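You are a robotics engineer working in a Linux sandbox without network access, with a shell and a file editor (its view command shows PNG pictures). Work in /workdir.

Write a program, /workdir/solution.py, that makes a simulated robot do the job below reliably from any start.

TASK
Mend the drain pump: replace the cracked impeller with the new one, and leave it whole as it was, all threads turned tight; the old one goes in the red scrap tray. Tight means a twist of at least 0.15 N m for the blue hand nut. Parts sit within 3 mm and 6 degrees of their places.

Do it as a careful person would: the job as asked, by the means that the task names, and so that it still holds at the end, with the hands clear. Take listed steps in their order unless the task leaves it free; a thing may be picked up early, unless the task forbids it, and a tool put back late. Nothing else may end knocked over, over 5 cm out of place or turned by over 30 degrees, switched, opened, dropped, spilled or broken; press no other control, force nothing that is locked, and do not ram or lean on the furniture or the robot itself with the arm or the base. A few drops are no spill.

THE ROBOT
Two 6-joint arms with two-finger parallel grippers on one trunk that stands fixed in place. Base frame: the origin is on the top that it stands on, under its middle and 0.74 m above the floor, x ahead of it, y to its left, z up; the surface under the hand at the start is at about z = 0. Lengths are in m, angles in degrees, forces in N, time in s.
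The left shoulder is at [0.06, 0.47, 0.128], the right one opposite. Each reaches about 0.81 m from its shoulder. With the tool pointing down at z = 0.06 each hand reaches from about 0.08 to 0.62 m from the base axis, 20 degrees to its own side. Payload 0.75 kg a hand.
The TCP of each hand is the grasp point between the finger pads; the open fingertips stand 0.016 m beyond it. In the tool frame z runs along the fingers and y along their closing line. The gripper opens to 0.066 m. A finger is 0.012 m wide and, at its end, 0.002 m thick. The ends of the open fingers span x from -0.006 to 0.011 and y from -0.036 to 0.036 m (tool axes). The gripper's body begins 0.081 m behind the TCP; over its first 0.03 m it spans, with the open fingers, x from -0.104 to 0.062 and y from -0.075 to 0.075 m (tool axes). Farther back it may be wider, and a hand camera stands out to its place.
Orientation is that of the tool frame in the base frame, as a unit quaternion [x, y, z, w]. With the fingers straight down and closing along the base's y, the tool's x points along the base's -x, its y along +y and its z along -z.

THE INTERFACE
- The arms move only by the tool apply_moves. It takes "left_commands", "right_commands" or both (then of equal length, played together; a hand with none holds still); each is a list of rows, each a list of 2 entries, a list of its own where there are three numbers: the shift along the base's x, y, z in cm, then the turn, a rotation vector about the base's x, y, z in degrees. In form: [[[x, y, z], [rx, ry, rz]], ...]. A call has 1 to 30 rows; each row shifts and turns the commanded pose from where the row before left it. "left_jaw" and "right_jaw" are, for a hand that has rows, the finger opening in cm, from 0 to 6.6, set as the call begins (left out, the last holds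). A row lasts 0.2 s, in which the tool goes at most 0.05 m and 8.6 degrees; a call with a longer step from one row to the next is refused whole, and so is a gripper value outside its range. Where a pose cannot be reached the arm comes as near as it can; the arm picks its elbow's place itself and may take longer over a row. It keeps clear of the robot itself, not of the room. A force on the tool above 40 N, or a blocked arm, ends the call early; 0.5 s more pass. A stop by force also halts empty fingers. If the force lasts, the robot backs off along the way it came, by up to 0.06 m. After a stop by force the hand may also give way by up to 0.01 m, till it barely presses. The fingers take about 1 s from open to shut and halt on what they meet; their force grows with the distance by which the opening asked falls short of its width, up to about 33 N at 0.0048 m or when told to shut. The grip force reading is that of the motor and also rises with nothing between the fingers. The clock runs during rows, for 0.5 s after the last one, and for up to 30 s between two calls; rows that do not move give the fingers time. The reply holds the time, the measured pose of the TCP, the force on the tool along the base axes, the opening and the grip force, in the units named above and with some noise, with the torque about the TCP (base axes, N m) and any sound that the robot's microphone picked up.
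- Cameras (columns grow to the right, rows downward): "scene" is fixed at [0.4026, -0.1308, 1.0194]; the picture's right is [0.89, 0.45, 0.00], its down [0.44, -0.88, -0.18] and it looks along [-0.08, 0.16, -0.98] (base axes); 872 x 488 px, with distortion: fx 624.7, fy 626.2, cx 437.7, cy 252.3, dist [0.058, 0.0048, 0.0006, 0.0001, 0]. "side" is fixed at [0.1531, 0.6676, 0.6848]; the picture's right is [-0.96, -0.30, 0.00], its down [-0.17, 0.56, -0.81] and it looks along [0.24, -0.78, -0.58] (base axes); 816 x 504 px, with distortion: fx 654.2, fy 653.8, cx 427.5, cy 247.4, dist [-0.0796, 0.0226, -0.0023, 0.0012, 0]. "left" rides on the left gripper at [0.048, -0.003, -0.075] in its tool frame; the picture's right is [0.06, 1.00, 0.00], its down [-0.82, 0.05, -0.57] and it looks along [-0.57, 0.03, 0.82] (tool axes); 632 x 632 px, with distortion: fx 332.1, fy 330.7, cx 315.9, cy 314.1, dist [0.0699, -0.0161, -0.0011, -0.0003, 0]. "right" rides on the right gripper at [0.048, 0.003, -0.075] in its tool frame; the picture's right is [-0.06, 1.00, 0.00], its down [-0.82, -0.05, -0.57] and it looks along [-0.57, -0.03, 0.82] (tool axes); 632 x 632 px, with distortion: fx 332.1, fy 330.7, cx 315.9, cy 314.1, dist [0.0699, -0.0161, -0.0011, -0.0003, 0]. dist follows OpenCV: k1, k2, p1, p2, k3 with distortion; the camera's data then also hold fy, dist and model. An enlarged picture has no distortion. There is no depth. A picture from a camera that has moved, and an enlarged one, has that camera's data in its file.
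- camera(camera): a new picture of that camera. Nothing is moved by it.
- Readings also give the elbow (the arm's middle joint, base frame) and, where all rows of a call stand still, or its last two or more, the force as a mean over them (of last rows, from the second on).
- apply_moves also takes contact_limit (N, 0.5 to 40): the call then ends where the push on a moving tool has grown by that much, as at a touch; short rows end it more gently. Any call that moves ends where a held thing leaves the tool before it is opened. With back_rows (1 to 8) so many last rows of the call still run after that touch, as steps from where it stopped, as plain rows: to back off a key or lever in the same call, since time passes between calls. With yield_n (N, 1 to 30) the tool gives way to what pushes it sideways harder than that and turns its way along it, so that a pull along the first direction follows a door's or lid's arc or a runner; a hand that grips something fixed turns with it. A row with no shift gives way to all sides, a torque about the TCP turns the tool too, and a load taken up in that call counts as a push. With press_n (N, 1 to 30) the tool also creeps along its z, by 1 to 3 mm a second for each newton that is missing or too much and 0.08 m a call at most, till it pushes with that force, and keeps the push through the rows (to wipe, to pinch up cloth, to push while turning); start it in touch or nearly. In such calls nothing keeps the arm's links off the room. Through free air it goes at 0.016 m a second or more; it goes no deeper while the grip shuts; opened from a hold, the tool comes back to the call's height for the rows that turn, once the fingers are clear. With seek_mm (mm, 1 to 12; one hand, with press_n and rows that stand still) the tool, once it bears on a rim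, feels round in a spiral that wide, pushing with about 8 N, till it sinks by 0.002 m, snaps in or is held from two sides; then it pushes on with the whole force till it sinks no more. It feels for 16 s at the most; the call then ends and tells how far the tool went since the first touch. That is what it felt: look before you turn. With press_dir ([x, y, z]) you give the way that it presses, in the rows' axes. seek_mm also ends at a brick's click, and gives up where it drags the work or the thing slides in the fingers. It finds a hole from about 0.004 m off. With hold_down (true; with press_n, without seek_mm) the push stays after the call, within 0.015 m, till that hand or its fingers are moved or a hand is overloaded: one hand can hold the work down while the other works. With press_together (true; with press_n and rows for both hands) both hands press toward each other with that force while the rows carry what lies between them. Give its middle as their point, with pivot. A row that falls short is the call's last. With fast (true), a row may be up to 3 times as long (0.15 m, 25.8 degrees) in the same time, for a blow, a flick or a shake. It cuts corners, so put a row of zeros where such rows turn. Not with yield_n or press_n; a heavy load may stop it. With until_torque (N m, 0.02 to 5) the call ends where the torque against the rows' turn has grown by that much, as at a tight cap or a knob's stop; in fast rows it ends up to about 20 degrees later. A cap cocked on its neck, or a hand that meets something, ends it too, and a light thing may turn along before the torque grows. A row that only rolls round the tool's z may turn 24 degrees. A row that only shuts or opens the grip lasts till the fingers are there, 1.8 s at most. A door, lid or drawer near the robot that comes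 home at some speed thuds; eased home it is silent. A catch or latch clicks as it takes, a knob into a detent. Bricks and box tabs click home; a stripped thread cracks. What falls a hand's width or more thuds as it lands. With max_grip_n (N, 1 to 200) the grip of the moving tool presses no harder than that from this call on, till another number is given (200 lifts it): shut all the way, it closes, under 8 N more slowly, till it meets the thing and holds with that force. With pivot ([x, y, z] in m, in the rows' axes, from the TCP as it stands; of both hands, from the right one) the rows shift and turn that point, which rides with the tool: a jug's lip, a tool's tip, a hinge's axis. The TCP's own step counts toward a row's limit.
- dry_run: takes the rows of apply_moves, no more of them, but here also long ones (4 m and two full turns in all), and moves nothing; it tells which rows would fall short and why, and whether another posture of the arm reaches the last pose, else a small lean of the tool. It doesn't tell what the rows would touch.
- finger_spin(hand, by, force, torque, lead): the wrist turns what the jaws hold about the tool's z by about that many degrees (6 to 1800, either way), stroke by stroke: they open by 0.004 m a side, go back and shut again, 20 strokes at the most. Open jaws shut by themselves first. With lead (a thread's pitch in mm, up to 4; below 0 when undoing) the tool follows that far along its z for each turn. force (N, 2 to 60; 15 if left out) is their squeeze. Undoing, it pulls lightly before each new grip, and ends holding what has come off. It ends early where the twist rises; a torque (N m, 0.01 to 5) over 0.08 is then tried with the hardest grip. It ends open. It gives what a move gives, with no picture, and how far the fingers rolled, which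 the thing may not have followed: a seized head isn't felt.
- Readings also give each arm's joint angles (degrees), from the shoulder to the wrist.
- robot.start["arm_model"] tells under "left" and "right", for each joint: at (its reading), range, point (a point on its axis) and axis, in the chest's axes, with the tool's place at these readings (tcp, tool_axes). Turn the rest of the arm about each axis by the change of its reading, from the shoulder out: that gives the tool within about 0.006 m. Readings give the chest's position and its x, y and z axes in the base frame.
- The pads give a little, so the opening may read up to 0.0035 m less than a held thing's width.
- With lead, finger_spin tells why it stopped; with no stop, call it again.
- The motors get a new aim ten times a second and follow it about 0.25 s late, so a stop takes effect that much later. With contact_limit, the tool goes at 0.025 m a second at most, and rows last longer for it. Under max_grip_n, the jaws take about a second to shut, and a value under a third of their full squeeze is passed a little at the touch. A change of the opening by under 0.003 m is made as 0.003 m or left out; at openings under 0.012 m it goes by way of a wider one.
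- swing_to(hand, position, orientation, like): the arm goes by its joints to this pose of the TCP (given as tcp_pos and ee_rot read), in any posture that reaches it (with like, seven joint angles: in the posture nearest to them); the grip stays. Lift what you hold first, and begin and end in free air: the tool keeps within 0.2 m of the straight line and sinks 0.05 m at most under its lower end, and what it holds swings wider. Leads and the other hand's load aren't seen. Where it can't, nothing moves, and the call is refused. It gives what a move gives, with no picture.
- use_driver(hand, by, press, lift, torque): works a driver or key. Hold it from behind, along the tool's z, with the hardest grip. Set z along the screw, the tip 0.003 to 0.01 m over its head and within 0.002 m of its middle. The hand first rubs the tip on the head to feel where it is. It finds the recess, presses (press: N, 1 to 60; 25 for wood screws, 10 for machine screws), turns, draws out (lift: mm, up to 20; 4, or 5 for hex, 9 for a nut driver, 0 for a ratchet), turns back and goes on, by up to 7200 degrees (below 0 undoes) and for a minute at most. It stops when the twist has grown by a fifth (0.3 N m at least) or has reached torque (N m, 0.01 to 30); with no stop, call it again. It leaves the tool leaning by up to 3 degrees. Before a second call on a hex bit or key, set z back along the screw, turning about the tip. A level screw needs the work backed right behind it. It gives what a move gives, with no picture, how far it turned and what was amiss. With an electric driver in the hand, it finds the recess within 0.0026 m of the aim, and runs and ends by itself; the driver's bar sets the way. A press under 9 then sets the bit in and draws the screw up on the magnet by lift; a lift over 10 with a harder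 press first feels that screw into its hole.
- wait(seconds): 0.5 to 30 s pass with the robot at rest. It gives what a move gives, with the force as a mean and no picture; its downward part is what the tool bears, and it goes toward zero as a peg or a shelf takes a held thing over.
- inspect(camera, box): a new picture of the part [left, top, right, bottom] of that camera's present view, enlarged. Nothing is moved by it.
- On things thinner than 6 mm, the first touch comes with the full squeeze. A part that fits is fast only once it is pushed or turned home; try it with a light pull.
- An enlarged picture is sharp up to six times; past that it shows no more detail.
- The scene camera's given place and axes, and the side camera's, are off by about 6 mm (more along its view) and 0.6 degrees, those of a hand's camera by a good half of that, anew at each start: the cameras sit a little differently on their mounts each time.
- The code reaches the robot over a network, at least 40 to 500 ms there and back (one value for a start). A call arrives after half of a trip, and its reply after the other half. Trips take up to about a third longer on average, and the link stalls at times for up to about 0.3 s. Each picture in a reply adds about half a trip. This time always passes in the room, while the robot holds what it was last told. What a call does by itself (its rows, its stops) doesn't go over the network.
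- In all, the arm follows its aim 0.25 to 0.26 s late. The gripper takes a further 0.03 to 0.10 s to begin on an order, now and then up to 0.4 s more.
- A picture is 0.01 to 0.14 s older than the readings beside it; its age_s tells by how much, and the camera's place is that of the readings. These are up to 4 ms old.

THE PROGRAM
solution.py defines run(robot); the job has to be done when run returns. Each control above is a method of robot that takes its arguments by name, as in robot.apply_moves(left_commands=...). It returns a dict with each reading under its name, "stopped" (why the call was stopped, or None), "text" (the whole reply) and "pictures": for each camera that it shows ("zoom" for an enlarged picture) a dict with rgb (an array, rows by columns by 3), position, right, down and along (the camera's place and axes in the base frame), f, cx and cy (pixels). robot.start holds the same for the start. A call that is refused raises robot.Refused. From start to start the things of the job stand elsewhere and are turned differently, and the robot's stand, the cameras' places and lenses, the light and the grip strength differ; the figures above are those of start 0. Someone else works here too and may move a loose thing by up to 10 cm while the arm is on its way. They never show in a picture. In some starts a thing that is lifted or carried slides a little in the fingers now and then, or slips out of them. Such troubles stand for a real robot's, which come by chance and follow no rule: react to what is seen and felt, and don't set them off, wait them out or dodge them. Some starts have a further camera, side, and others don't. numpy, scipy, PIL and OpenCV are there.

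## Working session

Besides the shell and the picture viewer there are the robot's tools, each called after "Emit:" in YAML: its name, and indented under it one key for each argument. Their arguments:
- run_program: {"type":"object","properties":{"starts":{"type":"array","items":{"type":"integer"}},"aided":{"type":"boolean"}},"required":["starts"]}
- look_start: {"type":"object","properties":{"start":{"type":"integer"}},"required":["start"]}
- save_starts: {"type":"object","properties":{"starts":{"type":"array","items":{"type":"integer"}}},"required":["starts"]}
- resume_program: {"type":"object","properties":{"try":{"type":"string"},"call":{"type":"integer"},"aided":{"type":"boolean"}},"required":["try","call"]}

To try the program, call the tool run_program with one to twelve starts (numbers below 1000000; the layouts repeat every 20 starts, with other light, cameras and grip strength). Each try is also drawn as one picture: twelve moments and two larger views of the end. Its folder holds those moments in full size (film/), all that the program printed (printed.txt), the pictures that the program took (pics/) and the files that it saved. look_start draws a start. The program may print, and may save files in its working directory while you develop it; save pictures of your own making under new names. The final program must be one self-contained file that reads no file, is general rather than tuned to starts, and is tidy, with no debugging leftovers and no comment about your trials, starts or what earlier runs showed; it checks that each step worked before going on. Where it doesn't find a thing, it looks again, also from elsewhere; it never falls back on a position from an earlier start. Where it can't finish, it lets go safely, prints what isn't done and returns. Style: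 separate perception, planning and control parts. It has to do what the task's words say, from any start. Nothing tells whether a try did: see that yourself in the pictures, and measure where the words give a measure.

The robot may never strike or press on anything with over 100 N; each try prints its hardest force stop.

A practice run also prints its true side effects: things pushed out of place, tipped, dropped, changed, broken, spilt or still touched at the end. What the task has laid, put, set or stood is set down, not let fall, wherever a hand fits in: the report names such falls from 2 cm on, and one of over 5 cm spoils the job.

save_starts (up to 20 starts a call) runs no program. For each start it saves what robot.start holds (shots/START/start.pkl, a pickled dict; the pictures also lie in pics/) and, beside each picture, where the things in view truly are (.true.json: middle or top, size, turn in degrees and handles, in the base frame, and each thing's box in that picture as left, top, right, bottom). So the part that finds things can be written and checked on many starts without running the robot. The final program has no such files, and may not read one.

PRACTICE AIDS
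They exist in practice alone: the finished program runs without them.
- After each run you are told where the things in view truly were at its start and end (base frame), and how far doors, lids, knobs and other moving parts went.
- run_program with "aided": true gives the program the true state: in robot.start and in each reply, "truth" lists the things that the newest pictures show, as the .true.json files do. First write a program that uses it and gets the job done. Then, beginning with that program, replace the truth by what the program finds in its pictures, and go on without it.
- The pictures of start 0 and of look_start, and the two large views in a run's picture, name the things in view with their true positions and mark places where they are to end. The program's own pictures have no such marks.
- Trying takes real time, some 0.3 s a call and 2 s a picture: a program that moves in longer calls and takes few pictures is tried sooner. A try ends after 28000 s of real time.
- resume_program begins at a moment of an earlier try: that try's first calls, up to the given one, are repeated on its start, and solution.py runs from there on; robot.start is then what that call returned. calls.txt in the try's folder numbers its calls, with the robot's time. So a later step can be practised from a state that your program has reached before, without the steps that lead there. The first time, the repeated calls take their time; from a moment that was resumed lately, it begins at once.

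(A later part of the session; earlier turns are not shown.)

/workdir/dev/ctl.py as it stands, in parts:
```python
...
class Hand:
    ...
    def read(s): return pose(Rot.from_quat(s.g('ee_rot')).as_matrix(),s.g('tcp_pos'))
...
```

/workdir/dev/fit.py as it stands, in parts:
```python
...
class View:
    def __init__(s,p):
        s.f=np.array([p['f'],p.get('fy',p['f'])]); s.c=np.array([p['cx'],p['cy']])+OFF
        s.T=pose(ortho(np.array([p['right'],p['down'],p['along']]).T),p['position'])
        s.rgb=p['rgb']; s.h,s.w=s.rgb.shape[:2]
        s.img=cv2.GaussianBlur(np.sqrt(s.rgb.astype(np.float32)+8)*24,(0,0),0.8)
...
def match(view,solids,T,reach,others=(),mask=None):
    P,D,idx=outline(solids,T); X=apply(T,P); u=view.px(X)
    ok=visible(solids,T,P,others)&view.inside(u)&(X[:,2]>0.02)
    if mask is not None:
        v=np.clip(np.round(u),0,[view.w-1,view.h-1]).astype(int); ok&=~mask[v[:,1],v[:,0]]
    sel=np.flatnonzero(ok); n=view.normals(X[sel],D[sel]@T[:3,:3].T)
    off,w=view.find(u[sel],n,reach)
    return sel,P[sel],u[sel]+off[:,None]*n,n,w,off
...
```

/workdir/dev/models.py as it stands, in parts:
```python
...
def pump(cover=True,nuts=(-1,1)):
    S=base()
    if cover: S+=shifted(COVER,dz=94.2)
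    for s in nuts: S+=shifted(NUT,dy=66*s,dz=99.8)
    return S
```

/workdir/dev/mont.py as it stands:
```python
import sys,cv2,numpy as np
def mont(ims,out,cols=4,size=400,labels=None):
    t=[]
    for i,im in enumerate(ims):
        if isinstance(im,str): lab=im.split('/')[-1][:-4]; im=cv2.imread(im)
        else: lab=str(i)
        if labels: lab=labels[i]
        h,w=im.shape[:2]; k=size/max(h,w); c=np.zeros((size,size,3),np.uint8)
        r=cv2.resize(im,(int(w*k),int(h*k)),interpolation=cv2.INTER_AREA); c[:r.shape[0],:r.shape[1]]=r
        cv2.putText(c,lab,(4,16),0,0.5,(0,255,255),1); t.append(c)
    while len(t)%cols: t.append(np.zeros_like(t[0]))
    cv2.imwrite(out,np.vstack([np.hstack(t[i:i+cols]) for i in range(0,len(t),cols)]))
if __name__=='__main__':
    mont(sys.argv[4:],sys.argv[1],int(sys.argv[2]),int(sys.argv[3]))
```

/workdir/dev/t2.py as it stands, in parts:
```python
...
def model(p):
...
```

View /workdir/v/scenes0.png

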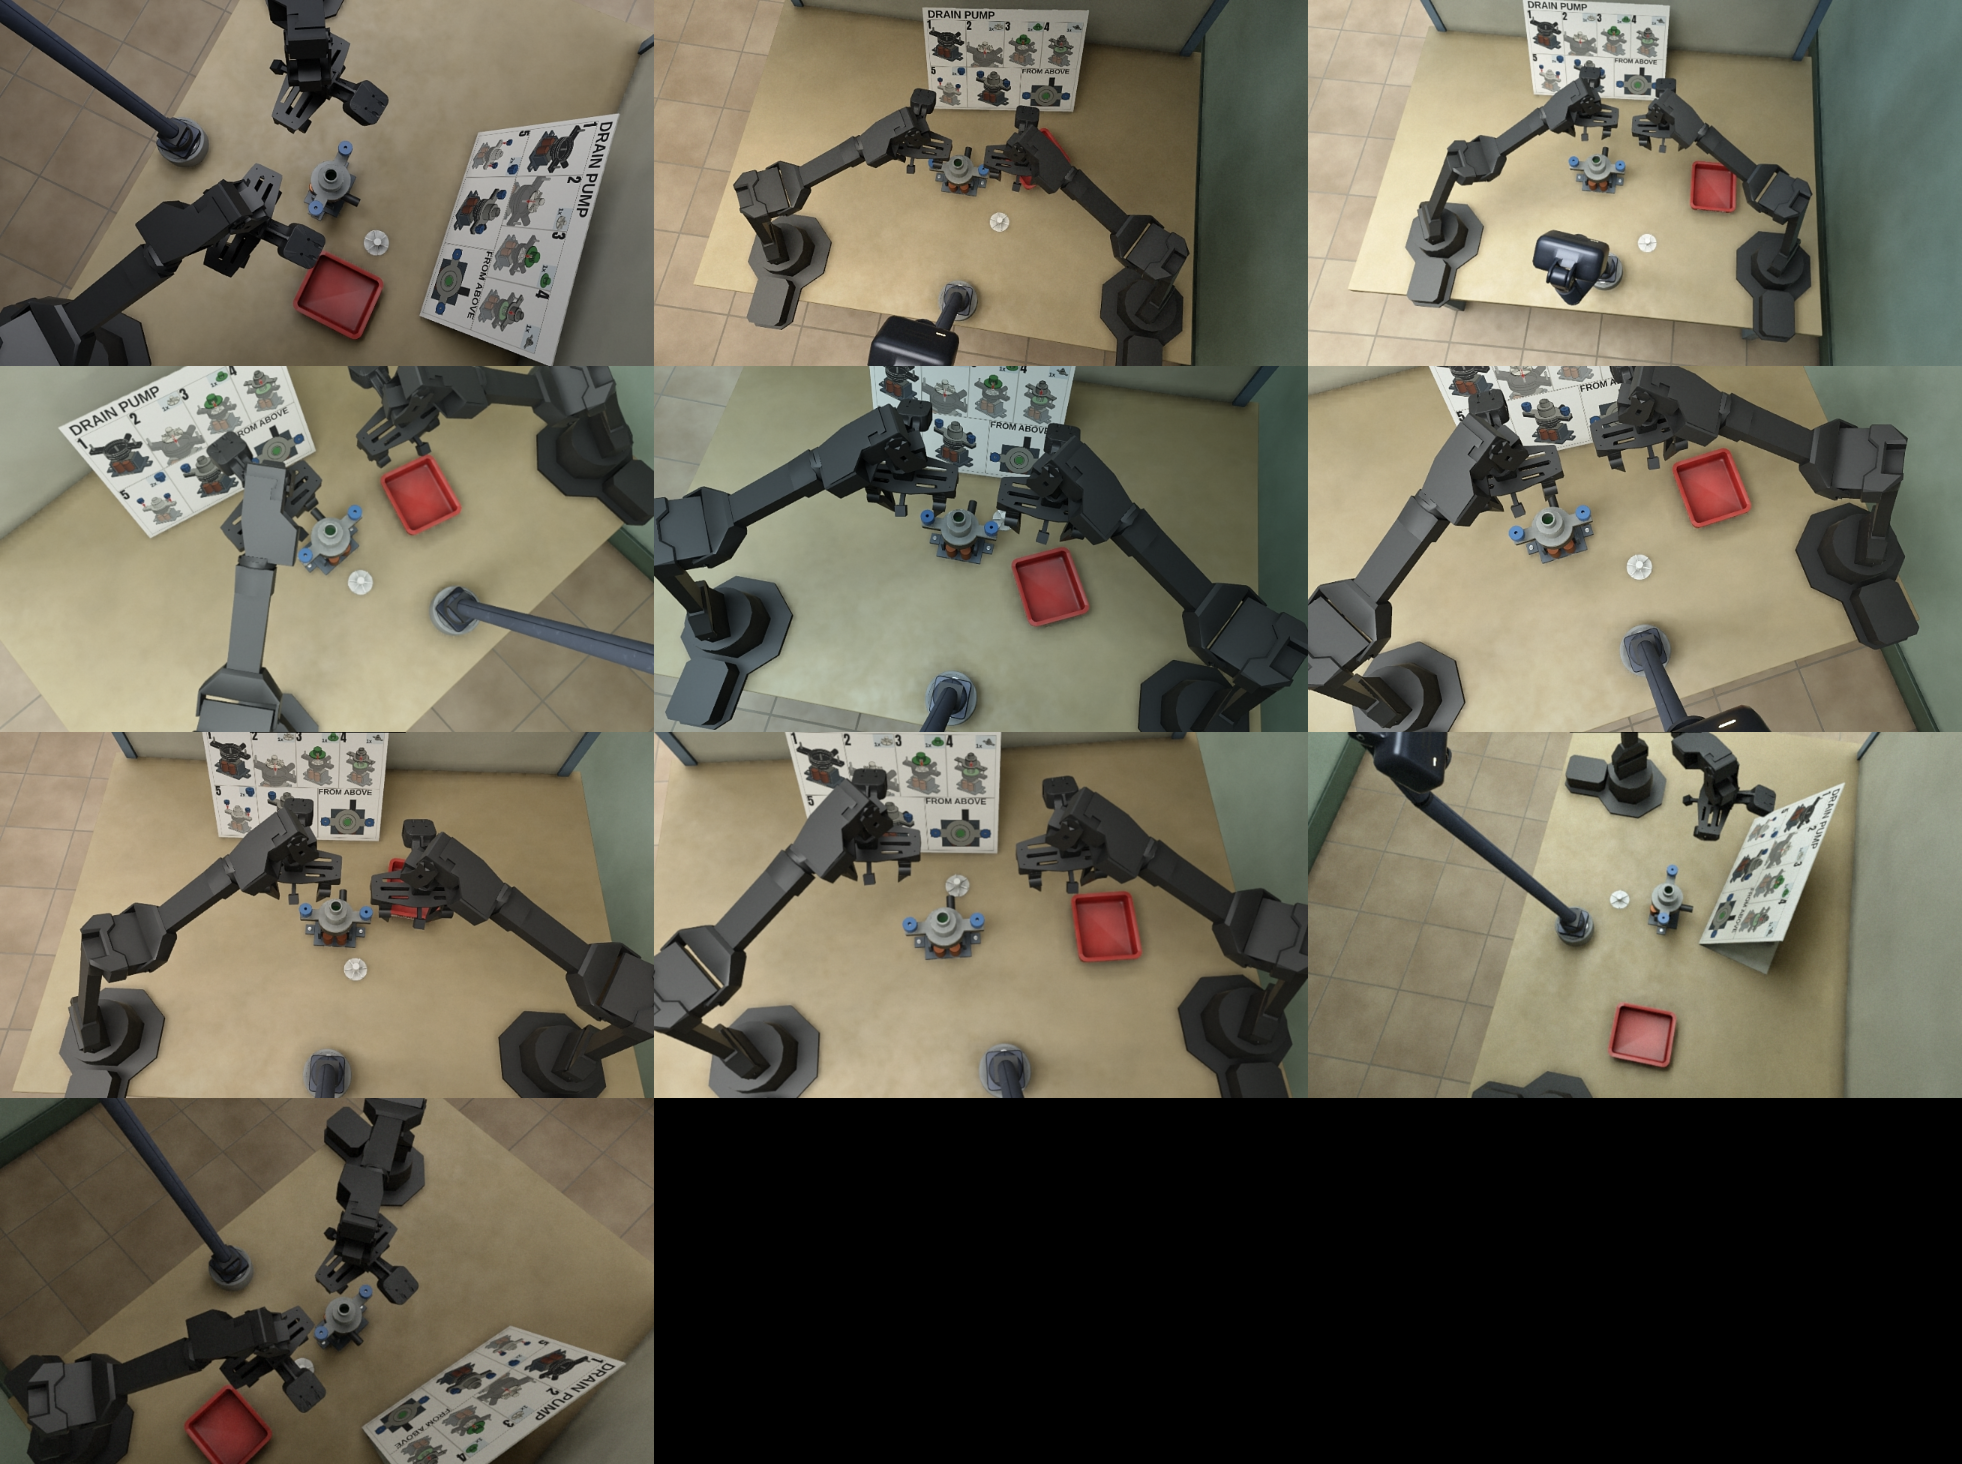

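```bash
cd /workdir; ls runs/009_start5/pics/*.png; python3 - <<'E'
import cv2,glob,sys
sys.path.insert(0,'dev'); from mont import mont
a=cv2.imread(sorted(glob.glob('runs/009_start5/pics/*.png'))[-1])
b=cv2.imread('runs/012_start5/pics/362_zoom.png')[40:340,170:470]
c=cv2.imread('runs/010_start5/pics/113_zoom.png')[60:360,170:470]
d=cv2.imread('v/pump.png')[800:1000,50:250]
mont([a]+[cv2.resize(x,(632,632),interpolation=cv2.INTER_CUBIC) for x in (b,c,d)],'v/m.png',2,632)
E
```

```text
runs/009_start5/pics/000_left.png
runs/009_start5/pics/000_right.png
runs/009_start5/pics/000_scene.png
runs/009_start5/pics/000_side.png
runs/009_start5/pics/003_zoom.png
runs/009_start5/pics/006_zoom.png
runs/009_start5/pics/013_zoom.png
runs/009_start5/pics/089_zoom.png
runs/009_start5/pics/094_zoom.png
runs/009_start5/pics/095_zoom.png
runs/009_start5/pics/097_zoom.png
runs/009_start5/pics/098_zoom.png
```

View /workdir/v/m.png

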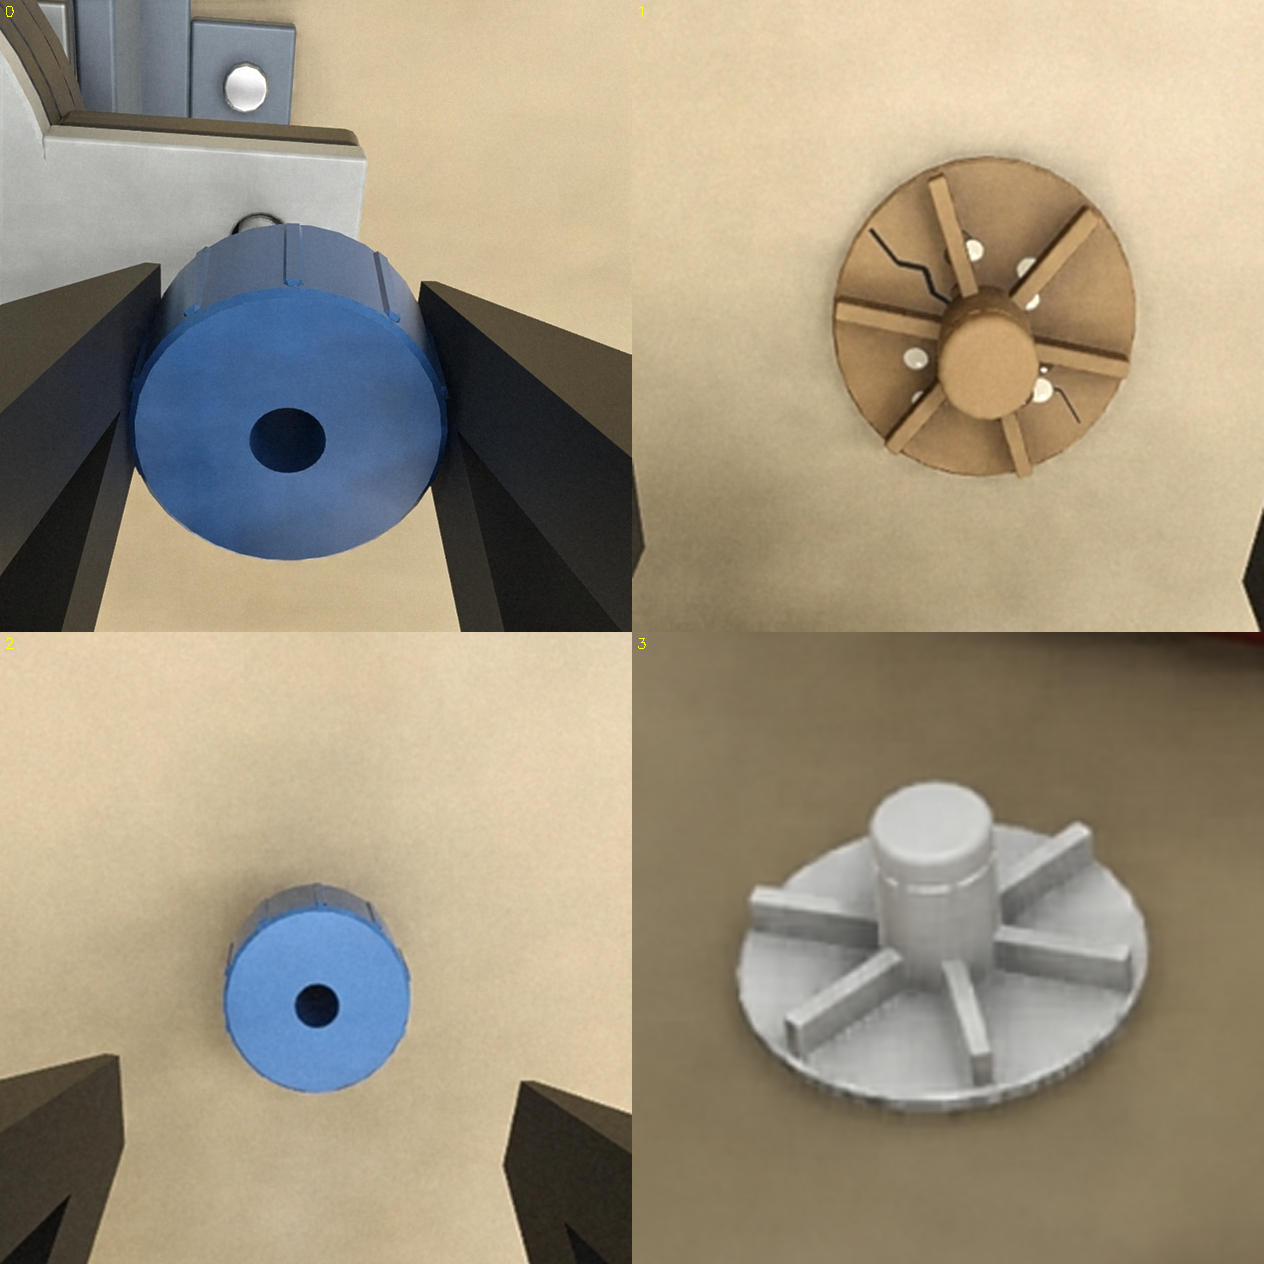

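```bash
df -h /workdir | tail -1; mkdir -p /workdir/src; cd /workdir/src; cat > 10_geometry.py <<'E'
"""Mend the drain pump.

The two hand nuts, the cover and the sieve are taken off and set down, the cracked impeller goes
into the scrap tray, the new one goes on the shaft, and the pump is closed again.

Lengths are in millimetres and angles in degrees. A pose is a 4 x 4 matrix, in the robot's base
frame unless its name says otherwise.
"""
from dataclasses import dataclass
from itertools import product

import cv2
import numpy as np
from scipy.spatial import ConvexHull
from scipy.spatial.transform import Rotation


# ======================================================================================
# Geometry
# ======================================================================================

DOWN = np.diag([-1.0, 1.0, -1.0, 1.0])  # the tool with its fingers pointing down


def shift(x=0.0, y=0.0, z=0.0):
    pose = np.eye(4)
    pose[:3, 3] = x, y, z
    return pose


def turn(x=0.0, y=0.0, z=0.0):
    pose = np.eye(4)
    pose[:3, :3] = Rotation.from_rotvec([x, y, z], degrees=True).as_matrix()
    return pose


def turn_of(pose):
    """The rotation vector of a pose."""
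    return Rotation.from_matrix(pose[:3, :3]).as_rotvec(degrees=True)


def from_axes(axes, position):
    pose = shift(*position)
    left, _, right = np.linalg.svd(np.transpose(axes))
    pose[:3, :3] = left @ right
    return pose


def inverse(pose):
    return np.linalg.inv(pose)


def transform(pose, points):
    return points @ pose[:3, :3].T + pose[:3, 3]


def placed(pose, position):
    """The same orientation at another position."""
    return shift(*(position - pose[:3, 3])) @ pose


def stepped(pose, move, rotation):
    """A pose turned about its own origin and shifted, both along the base's axes."""
    return placed(turn(*rotation) @ pose, pose[:3, 3] + move)


def step_between(start, end):
    return end[:3, 3] - start[:3, 3], turn_of(end @ inverse(start))


def heading(pose):
    """How far a pose is turned about the vertical, leaving its tilt aside."""
    return np.degrees(np.arctan2(pose[1, 0] - pose[0, 1], pose[0, 0] + pose[1, 1]))


def tilt(pose):
    return np.degrees(np.arccos(np.clip(pose[2, 2], -1, 1)))


def levelled(pose):
    return shift(*pose[:3, 3]) @ turn(z=heading(pose))


def wrap(angle, period=360):
    return (angle + period / 2) % period - period / 2


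def apart(first, second):
    """The horizontal distance between two poses."""
    return np.linalg.norm(first[:2, 3] - second[:2, 3])


def unit(vectors):
    return vectors / (np.linalg.norm(vectors, axis=-1, keepdims=True) + 1e-12)
E
cat > 20_shapes.py <<'E'
# ======================================================================================
# Shapes of the pump, its parts and the gripper
# ======================================================================================

NO_EDGES = np.zeros((0, 6))  # an edge sample is a point followed by the edge's direction there


def ring(radius, z, x=0.0, y=0.0):
    angles = np.linspace(0, 2 * np.pi, int(16 + 3 * radius), endpoint=False)
    cos, sin, zero = np.cos(angles), np.sin(angles), 0 * angles
    return np.c_[x + radius * cos, y + radius * sin, z + zero, -sin, cos, zero]


def line(start, end, spacing=2.5):
    start, run = np.array(start, float), np.subtract(end, start)
    count = max(2, int(np.linalg.norm(run) / spacing))
    shares = (np.arange(count)[:, None] + 0.5) / count
    return np.c_[start + shares * run, np.tile(unit(run), (count, 1))]


def moved_edges(pose, edges):
    return np.c_[transform(pose, edges[:, :3]), edges[:, 3:] @ pose[:3, :3].T]


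class Cylinder:
    """An upright cylinder or tube; `shows` names those of its edges that show in pictures."""

    def __init__(self, radius, bottom, top, x=0.0, y=0.0, bore=0.0, shows="top bottom side"):
        self.radius, self.bottom, self.top, self.bore = radius, bottom, top, bore
        self.middle, self.shows = np.array([x, y], float), shows.split()
        rings = {"top": ring(radius, top, x, y), "bottom": ring(radius, bottom, x, y),
                 "bore": ring(bore, top, x, y), "side": NO_EDGES}
        self.edges = np.vstack([NO_EDGES] + [rings[name] for name in self.shows])
        self.corners = np.vstack([rings["top"], rings["bottom"]])[::3, :3]

    def silhouette(self, eye):
        offset = eye[:2] - self.middle
        distance = np.linalg.norm(offset)
        if "side" not in self.shows or distance < 1.1 * self.radius:
            return NO_EDGES
        angles = np.arctan2(offset[1], offset[0]) + np.array([-1, 1]) * np.arccos(self.radius / distance)
        feet = self.middle + self.radius * np.c_[np.cos(angles), np.sin(angles)]
        return np.vstack([line((*foot, self.bottom), (*foot, self.top)) for foot in feet])

    def covers(self, points):
        radius = np.linalg.norm(points[:, :2] - self.middle, axis=1)
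        in_wall = (radius < self.radius - 0.3) & ((radius > self.bore + 0.3) | (self.bore == 0))
        return in_wall & (points[:, 2] > self.bottom - 0.1) & (points[:, 2] < self.top + 0.1)

    def hides(self, eye, points, growth):
        rays, offset = points - eye + 1e-9, eye[:2] - self.middle
        square, mixed = (rays[:, :2] ** 2).sum(1), rays[:, :2] @ offset

        def crossings(radius):
            root = np.sqrt(np.maximum(mixed ** 2 - square * (offset @ offset - radius ** 2), 0))
            return (-mixed - root) / square, (-mixed + root) / square

        levels = (np.array([[self.bottom - growth], [self.top + growth]]) - eye[2]) / rays[:, 2]
        enter, leave = crossings(self.radius + growth)
        enter, leave = np.maximum(enter, levels.min(0)).clip(0), np.minimum(leave, levels.max(0)).clip(None, 1)
        if not self.bore:
            return enter < leave
        into_bore, out_of_bore = crossings(self.bore - growth)
        return (enter < leave) & ((into_bore > enter) | (out_of_bore < leave))


class Hull:
    """A convex solid, given by its corners."""

    def __init__(self, corners, edges=NO_EDGES):
        self.corners, self.edges = np.array(corners, float), edges
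        self.faces = np.unique(ConvexHull(self.corners).equations.round(6), axis=0)

    def silhouette(self, eye):
        return NO_EDGES

    def covers(self, points):
        slack = np.where(np.abs(self.faces[:, 2]) > 0.9, 0.1, -0.3)
        return (points @ self.faces[:, :3].T + self.faces[:, 3] < slack).all(1)

    def hides(self, eye, points, growth):
        rates = (points - eye) @ self.faces[:, :3].T + 1e-9
        shares = (growth - self.faces[:, :3] @ eye - self.faces[:, 3]) / rates
        return np.where(rates < 0, shares, 0).max(1) < np.where(rates > 0, shares, 1).min(1).clip(None, 1)


def box(xs, ys, zs, shows="top bottom", angle=0.0):
    corners = [(xs[0], ys[0]), (xs[1], ys[0]), (xs[1], ys[1]), (xs[0], ys[1])]
    levels = [{"bottom": zs[0], "top": zs[1]}[name] for name in shows.split()]
    edges = [line((*corners[k - 1], z), (*corners[k], z)) for k in range(4) for z in levels]
    pose = turn(z=angle)
    return Hull(transform(pose, np.array(list(product(xs, ys, zs)), float)),
                moved_edges(pose, np.vstack([NO_EDGES] + edges)))


class Shape:
    """A rigid body made of solids, with further edges (`marks`) on its surface."""

    def __init__(self, *solids, marks=NO_EDGES):
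        self.solids = solids
        edges = np.vstack([NO_EDGES] + [solid.edges for solid in solids])
        for solid in solids:
            edges = edges[~solid.covers(edges[:, :3])]
        self.edges = np.vstack([edges, marks])
        self.corners = np.vstack([marks[:, :3]] + [solid.corners for solid in solids])

    def outline(self, eye):
        return np.vstack([self.edges] + [solid.silhouette(eye) for solid in self.solids])

    def hides(self, eye, points, growth):
        hidden = np.zeros(len(points), bool)
        for solid in self.solids:
            hidden |= solid.hides(eye, points, growth)
        return hidden


# The pump's frame lies on the table under the shaft, with the studs along y and the outlet along x.
# A part's frame lies in the middle of its underside.
STUD_Y = 66.0
SIDES = (1, -1)
PUMP = Shape(
    Cylinder(40, 88, 94, bore=36.5, shows="top bore side"),
    Cylinder(40, 72, 88, bore=31, shows="bottom bore side"),
    Cylinder(39, 72, 78, shows=""),
    Cylinder(3, 78, 97.1, shows="side"),
    Cylinder(1.85, 97.1, 98.3, shows="top"),
    box((-40, 40), (-50, 50), (0, 5.5)),
    box((-11.6, 11.6), (-72.2, 72.2), (0, 5)),
    box((-21, 24), (-41, 41), (5, 52), shows=""),
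    box((39, 72), (-23, -6), (72, 90), shows=""),
    *[solid for side in SIDES for solid in (
        box((-12, 12), (38.5 * side, 79 * side), (86.1, 92.7)),
        Cylinder(3, 92.7, 117.1, y=STUD_Y * side, shows="side"),
        Cylinder(1.95, 117.1, 118.3, y=STUD_Y * side, shows="top"),
        Cylinder(4.5, 5, 8.8, y=62 * side, shows="top"),
        Cylinder(11.5, 5, 46, x=-28, y=16 * side, shows="top"))])
COVER = Shape(
    Cylinder(40, 0, 6),
    box((-12, 12), (-79, 79), (0, 6)),
    Cylinder(24.3, 6, 36.3, shows="top side"),
    Cylinder(13.35, 36.3, 54, bore=10.8, shows="top bore side"),
    marks=np.vstack([ring(3.7, 6, y=STUD_Y * side) for side in SIDES]))
SIEVE = Shape(
    Cylinder(35.4, 0, 4.3),
    Cylinder(16, 4.3, 26, shows=""),
    Cylinder(16.5, 26, 29.7, shows="top"))
IMPELLER = Shape(
    Cylinder(26.4, 0, 3),
    Cylinder(8, 3, 26.7, shows="top side"),
    *[box((7, 25.5), (-1.5, 1.5), (3, 9), shows="top", angle=angle) for angle in range(30, 360, 60)])
NUT = Shape(
    Cylinder(7.5, 0, 10, shows="bottom side"),
    Cylinder(13.5, 10, 25.6, shows="top bottom side"),
    marks=ring(3.2, 26))
TRAY = Shape(box((-70, 70), (-60, 60), (0, 35), shows="top"))
TRAY_FLOOR = 3.0
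FULL_OPENING = 66.0


def fingers(opening):
    """Both fingers in the tool's frame, as what hides a part of the hand camera's view."""
    blade = [(8.7, 0, 15.6), (8.7, 2, 15.6), (-1.1, 0, 15.6), (-1.1, 2, 15.6),
             (20, 5.5, -40), (20, 26, -40), (-28, 7.5, -58), (-28, 30, -58), (20, 7.5, -58)]
    root = [(x, y, z) for x, z in ((20, -40), (27, -46), (30, -54), (27, -64), (-20, -64), (-20, -50))
            for y in (7, 40)]
    return Shape(*[Hull([(x, side * (opening / 2 + y), z) for x, y, z in corners])
                   for side in SIDES for corners in (blade, root)])


def finger_edges(opening):
    """Those edges of the fingers that stand out against the table."""
    edges = [((8.7, -0.06, 15.6), (-1.1, -0.06, 15.6)), ((-1.1, -0.06, 15.6), (-16.3, 4.17, -25.7)),
             ((8.7, 1.92, 15.6), (15.9, 17.85, -20.7))]
    return Shape(marks=np.vstack([
        line(*[(x, side * (opening / 2 + y), z) for x, y, z in ends], spacing=1)[1:-1]
        for side in SIDES for ends in edges]))


def gripper_points(opening):
    """Points on the underside of the gripper, in the tool's frame, for keeping it clear of things."""
    finger_rings = [(-8, 11, 11, -4), (-17, 17, 19, -22), (-28, 30, 40, -46)]
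    on_fingers = [(x, side * (opening / 2 + y), z) for back, front, width, z in finger_rings
                  for side, x, y in product(SIDES, np.linspace(back, front, 5), np.linspace(0, width, 4))]
    on_camera = product((35, 50, 65), (-15, 0, 15), (-60,))
    on_body = product(np.linspace(-104, 62, 13), np.linspace(-75, 75, 12), (-81,))
    return np.array([*on_fingers, *on_camera, *on_body], float)
E
cat > 30_perception.py <<'E'
# ======================================================================================
# Perception: fitting shapes to the edges in a picture
# ======================================================================================

class View:
    """An undistorted picture, with the pose of the camera that took it."""

    def __init__(self, picture):
        self.rgb = np.asarray(picture["rgb"], np.float32)
        self.size = np.array(self.rgb.shape[1::-1])
        self.focal = np.array([picture["f"], picture.get("fy", picture["f"])], float)
        self.centre = np.array([picture["cx"], picture["cy"]]) - 0.5
        self.camera = from_axes([picture["right"], picture["down"], picture["along"]],
                                1000 * np.array(picture["position"]))
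        self.tones = cv2.GaussianBlur(24 * np.sqrt(self.rgb + 8), (0, 0), 0.8)

    def pixels(self, points):
        local = transform(inverse(self.camera), points)
        return local[:, :2] / np.maximum(local[:, 2:], 0.1) * self.focal + self.centre

    def project(self, edges):
        """Where edge samples lie in the picture, and the normals across them."""
        pixels = self.pixels(edges[:, :3])
        along = unit(self.pixels(edges[:, :3] + 0.1 * edges[:, 3:]) - pixels)
        return pixels, np.c_[-along[:, 1], along[:, 0]]

    def contains(self, pixels, border=3):
        return ((pixels > border) & (pixels < self.size - 1 - border)).all(-1)

    def nearest_edges(self, pixels, normals, reach):
        """For each pixel the offset along its normal to the likeliest edge, and that edge's weight."""
        offsets = np.arange(-reach - 2, reach + 2.1, 0.5)
        profiles = 0
        for aside in (-1.5, 0, 1.5):
            middles = pixels + aside * np.c_[normals[:, 1], -normals[:, 0]]
            spots = (middles[:, None] + offsets[:, None] * normals[:, None]).astype(np.float32)
            profiles += cv2.remap(self.tones, spots, None, cv2.INTER_CUBIC, borderMode=cv2.BORDER_REPLICATE) / 3
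        slopes = np.linalg.norm(profiles[:, 2:] - profiles[:, :-2], axis=2)
        before, here, after, offsets = slopes[:, :-2], slopes[:, 1:-1], slopes[:, 2:], offsets[2:-2]
        peaks = (here > before) & (here >= after) & (here > 3)
        scores = peaks * np.sqrt(np.minimum(here, 40)) * np.exp(-0.5 * (offsets / (0.6 * reach)) ** 2)
        best = np.arange(len(pixels)), scores.argmax(1)
        refinement = 0.25 * (before - after)[best] / np.minimum((before - 2 * here + after)[best], -1e-6)
        found = scores[best] > 0
        return found * (offsets[best[1]] + refinement), found * np.minimum(here[best] / 15, 1)

    def edge_directions(self):
        """At half size: the doubled angle of each pixel's gradient, as a vector that fades where it is faint."""
        small = cv2.resize(self.tones, None, fx=0.5, fy=0.5, interpolation=cv2.INTER_AREA)
        small = cv2.GaussianBlur(small, (0, 0), 1.2)
        across, down = cv2.Sobel(small, -1, 1, 0) / 8, cv2.Sobel(small, -1, 0, 1) / 8
        xx, xy, yy = (across * across).sum(2), (across * down).sum(2), (down * down).sum(2)
        return np.stack([xx - yy, 2 * xy]) / (xx + yy + 30)


@dataclass
class Match:
    """A fitted pose, with the share of the shape's visible edge samples that lie on edges of the picture."""
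    pose: np.ndarray
    quality: float
    samples: int


def visible_edges(view, bodies, pose, blockers):
    """The edge samples of `bodies` (shapes and their poses within `pose`) that nothing hides."""
    eye = view.camera[:3, 3]
    edges = np.vstack([moved_edges(place, shape.outline(transform(inverse(pose @ place), eye)))
                       for shape, place in bodies])
    points = transform(pose, edges[:, :3])
    seen = (points - eye) @ view.camera[:3, 2] > 20
    screens = [(shape, pose @ place, -0.1) for shape, place in bodies] + [(*body, 0.6) for body in blockers]
    for shape, place, growth in screens:
        into_shape = inverse(place)
        seen[seen] = ~shape.hides(transform(into_shape, eye), transform(into_shape, points[seen]), growth)
    return edges[seen]


def fit(view, bodies, guess, spread, blockers=(), reaches=(12, 8, 5, 3, 2, 2)):
    """Slides the bodies' edges onto those in the picture.

    `spread` tells how far the guess may be off: three shifts and three turns, along the base's axes.
    """
    pose, stiffness = guess, np.diag(1 / np.square(spread, dtype=float))
    for reach in reaches:
        edges = visible_edges(view, bodies, pose, blockers)
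        edges = edges[view.contains(view.pixels(transform(pose, edges[:, :3])))]
        if len(edges) < 20:
            return Match(guess, 0.0, 0)
        pixels, normals = view.project(moved_edges(pose, edges))
        offsets, weights = view.nearest_edges(pixels, normals, reach)
        targets = pixels + offsets[:, None] * normals
        for _ in range(4):
            points = transform(pose, edges[:, :3])
            pixels, depths = view.pixels(points), transform(inverse(view.camera), points)[:, 2:]
            misses = ((targets - pixels) * normals).sum(1)
            by_shift = np.c_[normals * view.focal, ((view.centre - pixels) * normals).sum(1)] / depths
            by_shift = by_shift @ view.camera[:3, :3].T
            slopes = np.c_[by_shift, np.radians(np.cross(points - pose[:3, 3], by_shift))]
            trust = weights / (1 + (misses / (0.2 * reach)) ** 2) ** 2
            step = np.linalg.solve(slopes.T @ (trust[:, None] * slopes) + stiffness,
                                   slopes.T @ (trust * misses) - stiffness @ np.hstack(step_between(guess, pose)))
            pose = stepped(pose, step[:3], step[3:])
    return Match(pose, float(np.mean(weights * (np.abs(misses) < 1.2))), len(edges))


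def search(view, bodies, guesses, spread, blockers=(), reach=30, keep=3):
    """Fits from guesses that may lie up to `reach` pixels aside, and returns the best match."""
    span = reach // 2
    directions = np.pad(view.edge_directions(), ((0, 0), (span, span), (span, span)))
    windows = np.lib.stride_tricks.sliding_window_view(directions, (2 * span + 1, 2 * span + 1), (1, 2))
    starts = []
    for guess in guesses:
        edges = moved_edges(guess, visible_edges(view, bodies, guess, blockers))
        edges = edges[view.contains(view.pixels(edges[:, :3]))]
        edges = edges[::1 + len(edges) // 300]
        if len(edges) < 20:
            continue
        pixels, normals = view.project(edges)
        columns, rows = np.round(pixels / 2).astype(int).T
        doubled = np.array([normals[:, 0] ** 2 - normals[:, 1] ** 2, 2 * normals.prod(1)], np.float32)
        scores = np.einsum("an,anij->ij", doubled, windows[:, rows, columns]) / len(edges)
        aside = 2 * (np.array(np.unravel_index(scores.argmax(), scores.shape))[::-1] - span)
        depth = transform(inverse(view.camera), edges[:, :3])[:, 2].mean()
        starts.append((scores.max(), shift(*view.camera[:3, :2] @ (aside / view.focal * depth)) @ guess))
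    starts.sort(key=lambda start: -start[0])
    matches = [fit(view, bodies, start, spread, blockers) for _, start in starts[:keep]]
    return max(matches, key=lambda match: match.quality, default=Match(guesses[0], 0.0, 0))


def alone(shape):
    return [(shape, np.eye(4))]
E
cat > ../dev/lib.py <<'E'
"""dev helpers: loads the program's parts into this namespace"""
import glob,pickle,sys,os
for _f in sorted(glob.glob('/workdir/src/*.py')): exec(compile(open(_f).read(),_f,'exec'))
np.set_printoptions(linewidth=200,suppress=True,precision=2)
from mont import mont
def sh(T): return f'{np.round(T[:3,3],1)} r{np.round(turn_of(T),1)}'
def overlay(view,bodies,pose,blockers=(),im=None,k=2):
    if im is None: im=cv2.resize(view.rgb[...,::-1].astype(np.uint8),None,fx=k,fy=k,interpolation=cv2.INTER_CUBIC)
    e=moved_edges(pose,visible_edges(view,bodies,pose,blockers)); e=e[view.contains(view.pixels(e[:,:3]))]
    if len(e)==0: return im
    u,n=view.project(e); off,w=view.nearest_edges(u,n,2)
    for p,o,ww in zip(u,off,w):
        cv2.circle(im,tuple(np.round(((p+.5)*k-.5)*16).astype(int)),int(11*k),(0,255,0) if ww>0.5 and abs(o)<0.8 else (0,255,255) if ww>0 and abs(o)<0.8 else (0,0,255),-1,cv2.LINE_AA,4)
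    return im
def mm(T): T=T.copy(); T[:3,3]*=1e3; return T
def dims(items,model,p,free,reaches=(6,4,3,2,2)):
    """items: (view,pose,spread,blockers); coordinate-free joint fit of dimensions and poses"""
    p=dict(p); poses=[i[1] for i in items]; nf=len(free)
    for reach in reaches:
      for it in range(2):
        B=model(p); Bk=[model({**p,k:p[k]+0.05}) for k in free]; N=nf+6*len(items); H=np.zeros((N,N)); g=np.zeros(N); R=[]
        for i,(v,T0,sp,bl) in enumerate(items):
            T=poses[i]; e=moved_edges(T,visible_edges(v,B,T,bl)); e=e[v.contains(v.pixels(e[:,:3]))]; u,n=v.project(e); r,w=v.nearest_edges(u,n,reach); R.append(r[w>.5])
            d=transform(inverse(v.camera),e[:,:3])[:,2:]; G=np.c_[n*v.focal,((v.centre-u)*n).sum(1)]/d@v.camera[:3,:3].T
            Jm=np.zeros((len(r),N)); Jm[:,nf+6*i:nf+6*i+6]=np.c_[G,np.radians(np.cross(e[:,:3]-T[:3,3],G))]
            from scipy.spatial import cKDTree
            for k in range(nf):
                f=moved_edges(T,visible_edges(v,Bk[k],T,bl)); dd,j=cKDTree(f*[1,1,1,5,5,5]).query(e*[1,1,1,5,5,5]); dv=f[j,:3]-e[:,:3]
                Jm[:,k]=np.where(dd<0.3,(dv*G).sum(1)/0.05,0)
            W=w/(1+(r/(0.25*reach))**2)**2; H+=Jm.T@(W[:,None]*Jm); g+=Jm.T@(W*r)
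            s=slice(nf+6*i,nf+6*i+6); K=np.diag(1/np.square(sp,dtype=float)); H[s,s]+=K; g[s]-=K@np.hstack(step_between(T0,T))
        H[:nf,:nf]+=np.eye(nf); x=np.linalg.solve(H,g)
        for k in range(nf): p[free[k]]+=x[k]
        poses=[stepped(T,x[nf+6*i:nf+6*i+3],x[nf+6*i+3:nf+6*i+6]) for i,T in enumerate(poses)]
    sd=np.sqrt(np.diag(np.linalg.inv(H))); print('med',np.median(np.abs(np.hstack(R))).round(2),' '.join(f'{k}={p[k]:.2f}({s:.2f})' for k,s in zip(free,sd)))
    return p,poses
E
cat > ../dev/t10.py <<'E'
import sys; sys.path.insert(0,'/workdir/dev')
from lib import *; import time
L=[]
for r in ('009_start5','010_start5','011_start5','012_start5'): L+=pickle.load(open(f'/workdir/runs/{r}/log.pkl','rb'))['log']
def item(l):
    v=View(l['pic']); v.camera=mm(l['cam']); tool=v.camera@inverse(mm(l['eye'])); return v,tool,[(fingers(l['r']['left_gripper_width']*1e3),tool)]
out=[]; I={}
for l in L:
    v,tool,bl=item(l); tag=l['tag']
    S={'nut held':(NUT,23),'sieve held':(SIEVE,25),'old held':(IMPELLER,26),'cover held':(COVER,52),'nut parked':(NUT,(198,253)),'old parked':(IMPELLER,(166,144)),'sieve parked':(SIEVE,(274,339)),'cover parked':(COVER,(404,314))}.get(tag)
    if not S: continue
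    held='held' in tag; g=tool@DOWN@shift(z=-S[1]) if held else shift(*S[1]); sp=(3,3,3,2,2,10) if held else (10,10,4,.5,.5,10)
    t=time.time(); m=search(v,alone(S[0]),[g@turn(z=a) for a in ((0,15,30,45) if S[0] is IMPELLER else (0,))],sp,bl)
    print(tag,round(m.quality,2),m.samples,sh(DOWN@inverse(tool)@m.pose if held else m.pose),round(time.time()-t,2)); I.setdefault(tag.split()[0],[]).append((v,m.pose,sp,bl))
    if len(I[tag.split()[0]])in(1,3): out.append(overlay(v,alone(S[0]),m.pose,bl)[100:900,230:1030])
mont(out,'/workdir/v/m.png',4,480)
nut=lambda p: alone(Shape(Cylinder(7.5,0,10,shows='bottom side'),Cylinder(p['r'],p['z0'],p['z1'],shows='top bottom side'),marks=ring(p['h'],26)))
dims(I['nut'],nut,dict(r=13.5,z0=10,z1=25.6,h=3.2),['z0','z1','h'])
imp=lambda p: alone(Shape(Cylinder(26.4,0,p['t']),Cylinder(p['r'],3,p['z'],shows='top side'),*[box((7,p['vr']),(-p['w'],p['w']),(3,p['vz']),shows='top',angle=a) for a in range(30,360,60)]))
dims(I['old'],imp,dict(t=3,r=8,z=26.7,vr=25.5,w=1.5,vz=9),['t','r','z','vr','w','vz'])
cov=lambda p: alone(Shape(Cylinder(40,0,6),box((-12,12),(-79,79),(0,6)),Cylinder(24.3,6,p['dz'],shows='top side'),Cylinder(p['tr'],36.3,p['tz'],bore=p['b'],shows='top bore side'),marks=np.vstack([ring(p['h'],6,y=66*s) for s in SIDES])))
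dims(I['cover'],cov,dict(dz=36.3,tr=13.35,tz=54,b=10.8,h=3.7),['dz','tr','tz','b','h'])
sv=lambda p: alone(Shape(Cylinder(35.4,0,p['t']),Cylinder(16,4.3,26,shows=''),Cylinder(p['r'],26,p['z'],shows='top')))
dims(I['sieve'],sv,dict(t=4.3,r=16.5,z=29.7),['t','r','z'])
E
cd ..; python3 dev/t10.py
```

```text
/dev/vda        252G  1.8G   80G   3% /
nut held 0.75 112 [ -1.3   0.2 -22.6] r[1.1 0.1 0.3] 0.02
nut held 0.69 111 [ -1.2   0.2 -22.7] r[ 0.9 -0.   0.3] 0.02
nut held 0.59 112 [ -1.2   0.1 -22.7] r[ 0.2 -0.3 -0.1] 0.02
nut parked 0.89 117 [196.6 252.9   3.3] r[ 0.  -0.2  0.2] 0.02
nut held 0.85 111 [ -3.3  -0.1 -24.4] r[-0.2 -0.5 -0.1] 0.02
cover held 0.76 424 [ -0.2  -0.  -51.5] r[-0.   0.   0.1] 0.03
cover held 0.72 424 [ -0.1   0.1 -51.5] r[ 0.2 -0.1  0.1] 0.03
cover held 0.7 423 [ -0.1   0.1 -51.5] r[ 0.2 -0.1  0.1] 0.03
cover parked 0.82 544 [405.6 313.9   0.6] r[0.2 0.1 0.2] 0.03
sieve held 0.84 166 [ -1.1   0.2 -24.5] r[ 0.9  0.3 -0.2] 0.02
sieve held 0.46 164 [ -2.5  -0.1 -23.3] r[-0.1  1.3 -0.1] 0.02
sieve held 0.38 162 [ -3.4  -0.  -22.1] r[ 0.9  0.4 -0. ] 0.02
sieve parked 0.95 226 [275.2 339.7   0.6] r[ 0.  -0.8 -2.8] 0.02
sieve parked 0.75 220 [271.5 340.1   4.6] r[0.  0.1 5.6] 0.02
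sieve parked 0.88 222 [273.6 340.5   2.3] r[0.  0.1 0.1] 0.02
old held 0.61 180 [ -2.    0.3 -25.6] r[ 1.2 -1.3 17.1] 0.06
old held 0.63 176 [ -2.3   0.1 -25. ] r[ 1.4 -0.6  0.2] 0.06
old parked 0.71 268 [164.4 144.3   3.9] r[-0.1  0.2 -0.2] 0.06
med 0.15 z0=11.15(0.17) z1=25.29(0.06) h=3.18(0.02)
med 0.22 t=0.03(0.13) r=7.72(0.04) z=23.31(0.24) vr=25.40(0.17) w=1.30(0.07) vz=5.65(0.33)
med 0.27 dz=36.61(0.15) tr=13.34(0.03) tz=54.45(0.12) b=10.85(0.03) h=4.08(0.03)
med 0.25 t=2.61(0.13) r=16.46(0.03) z=28.50(0.14)
```

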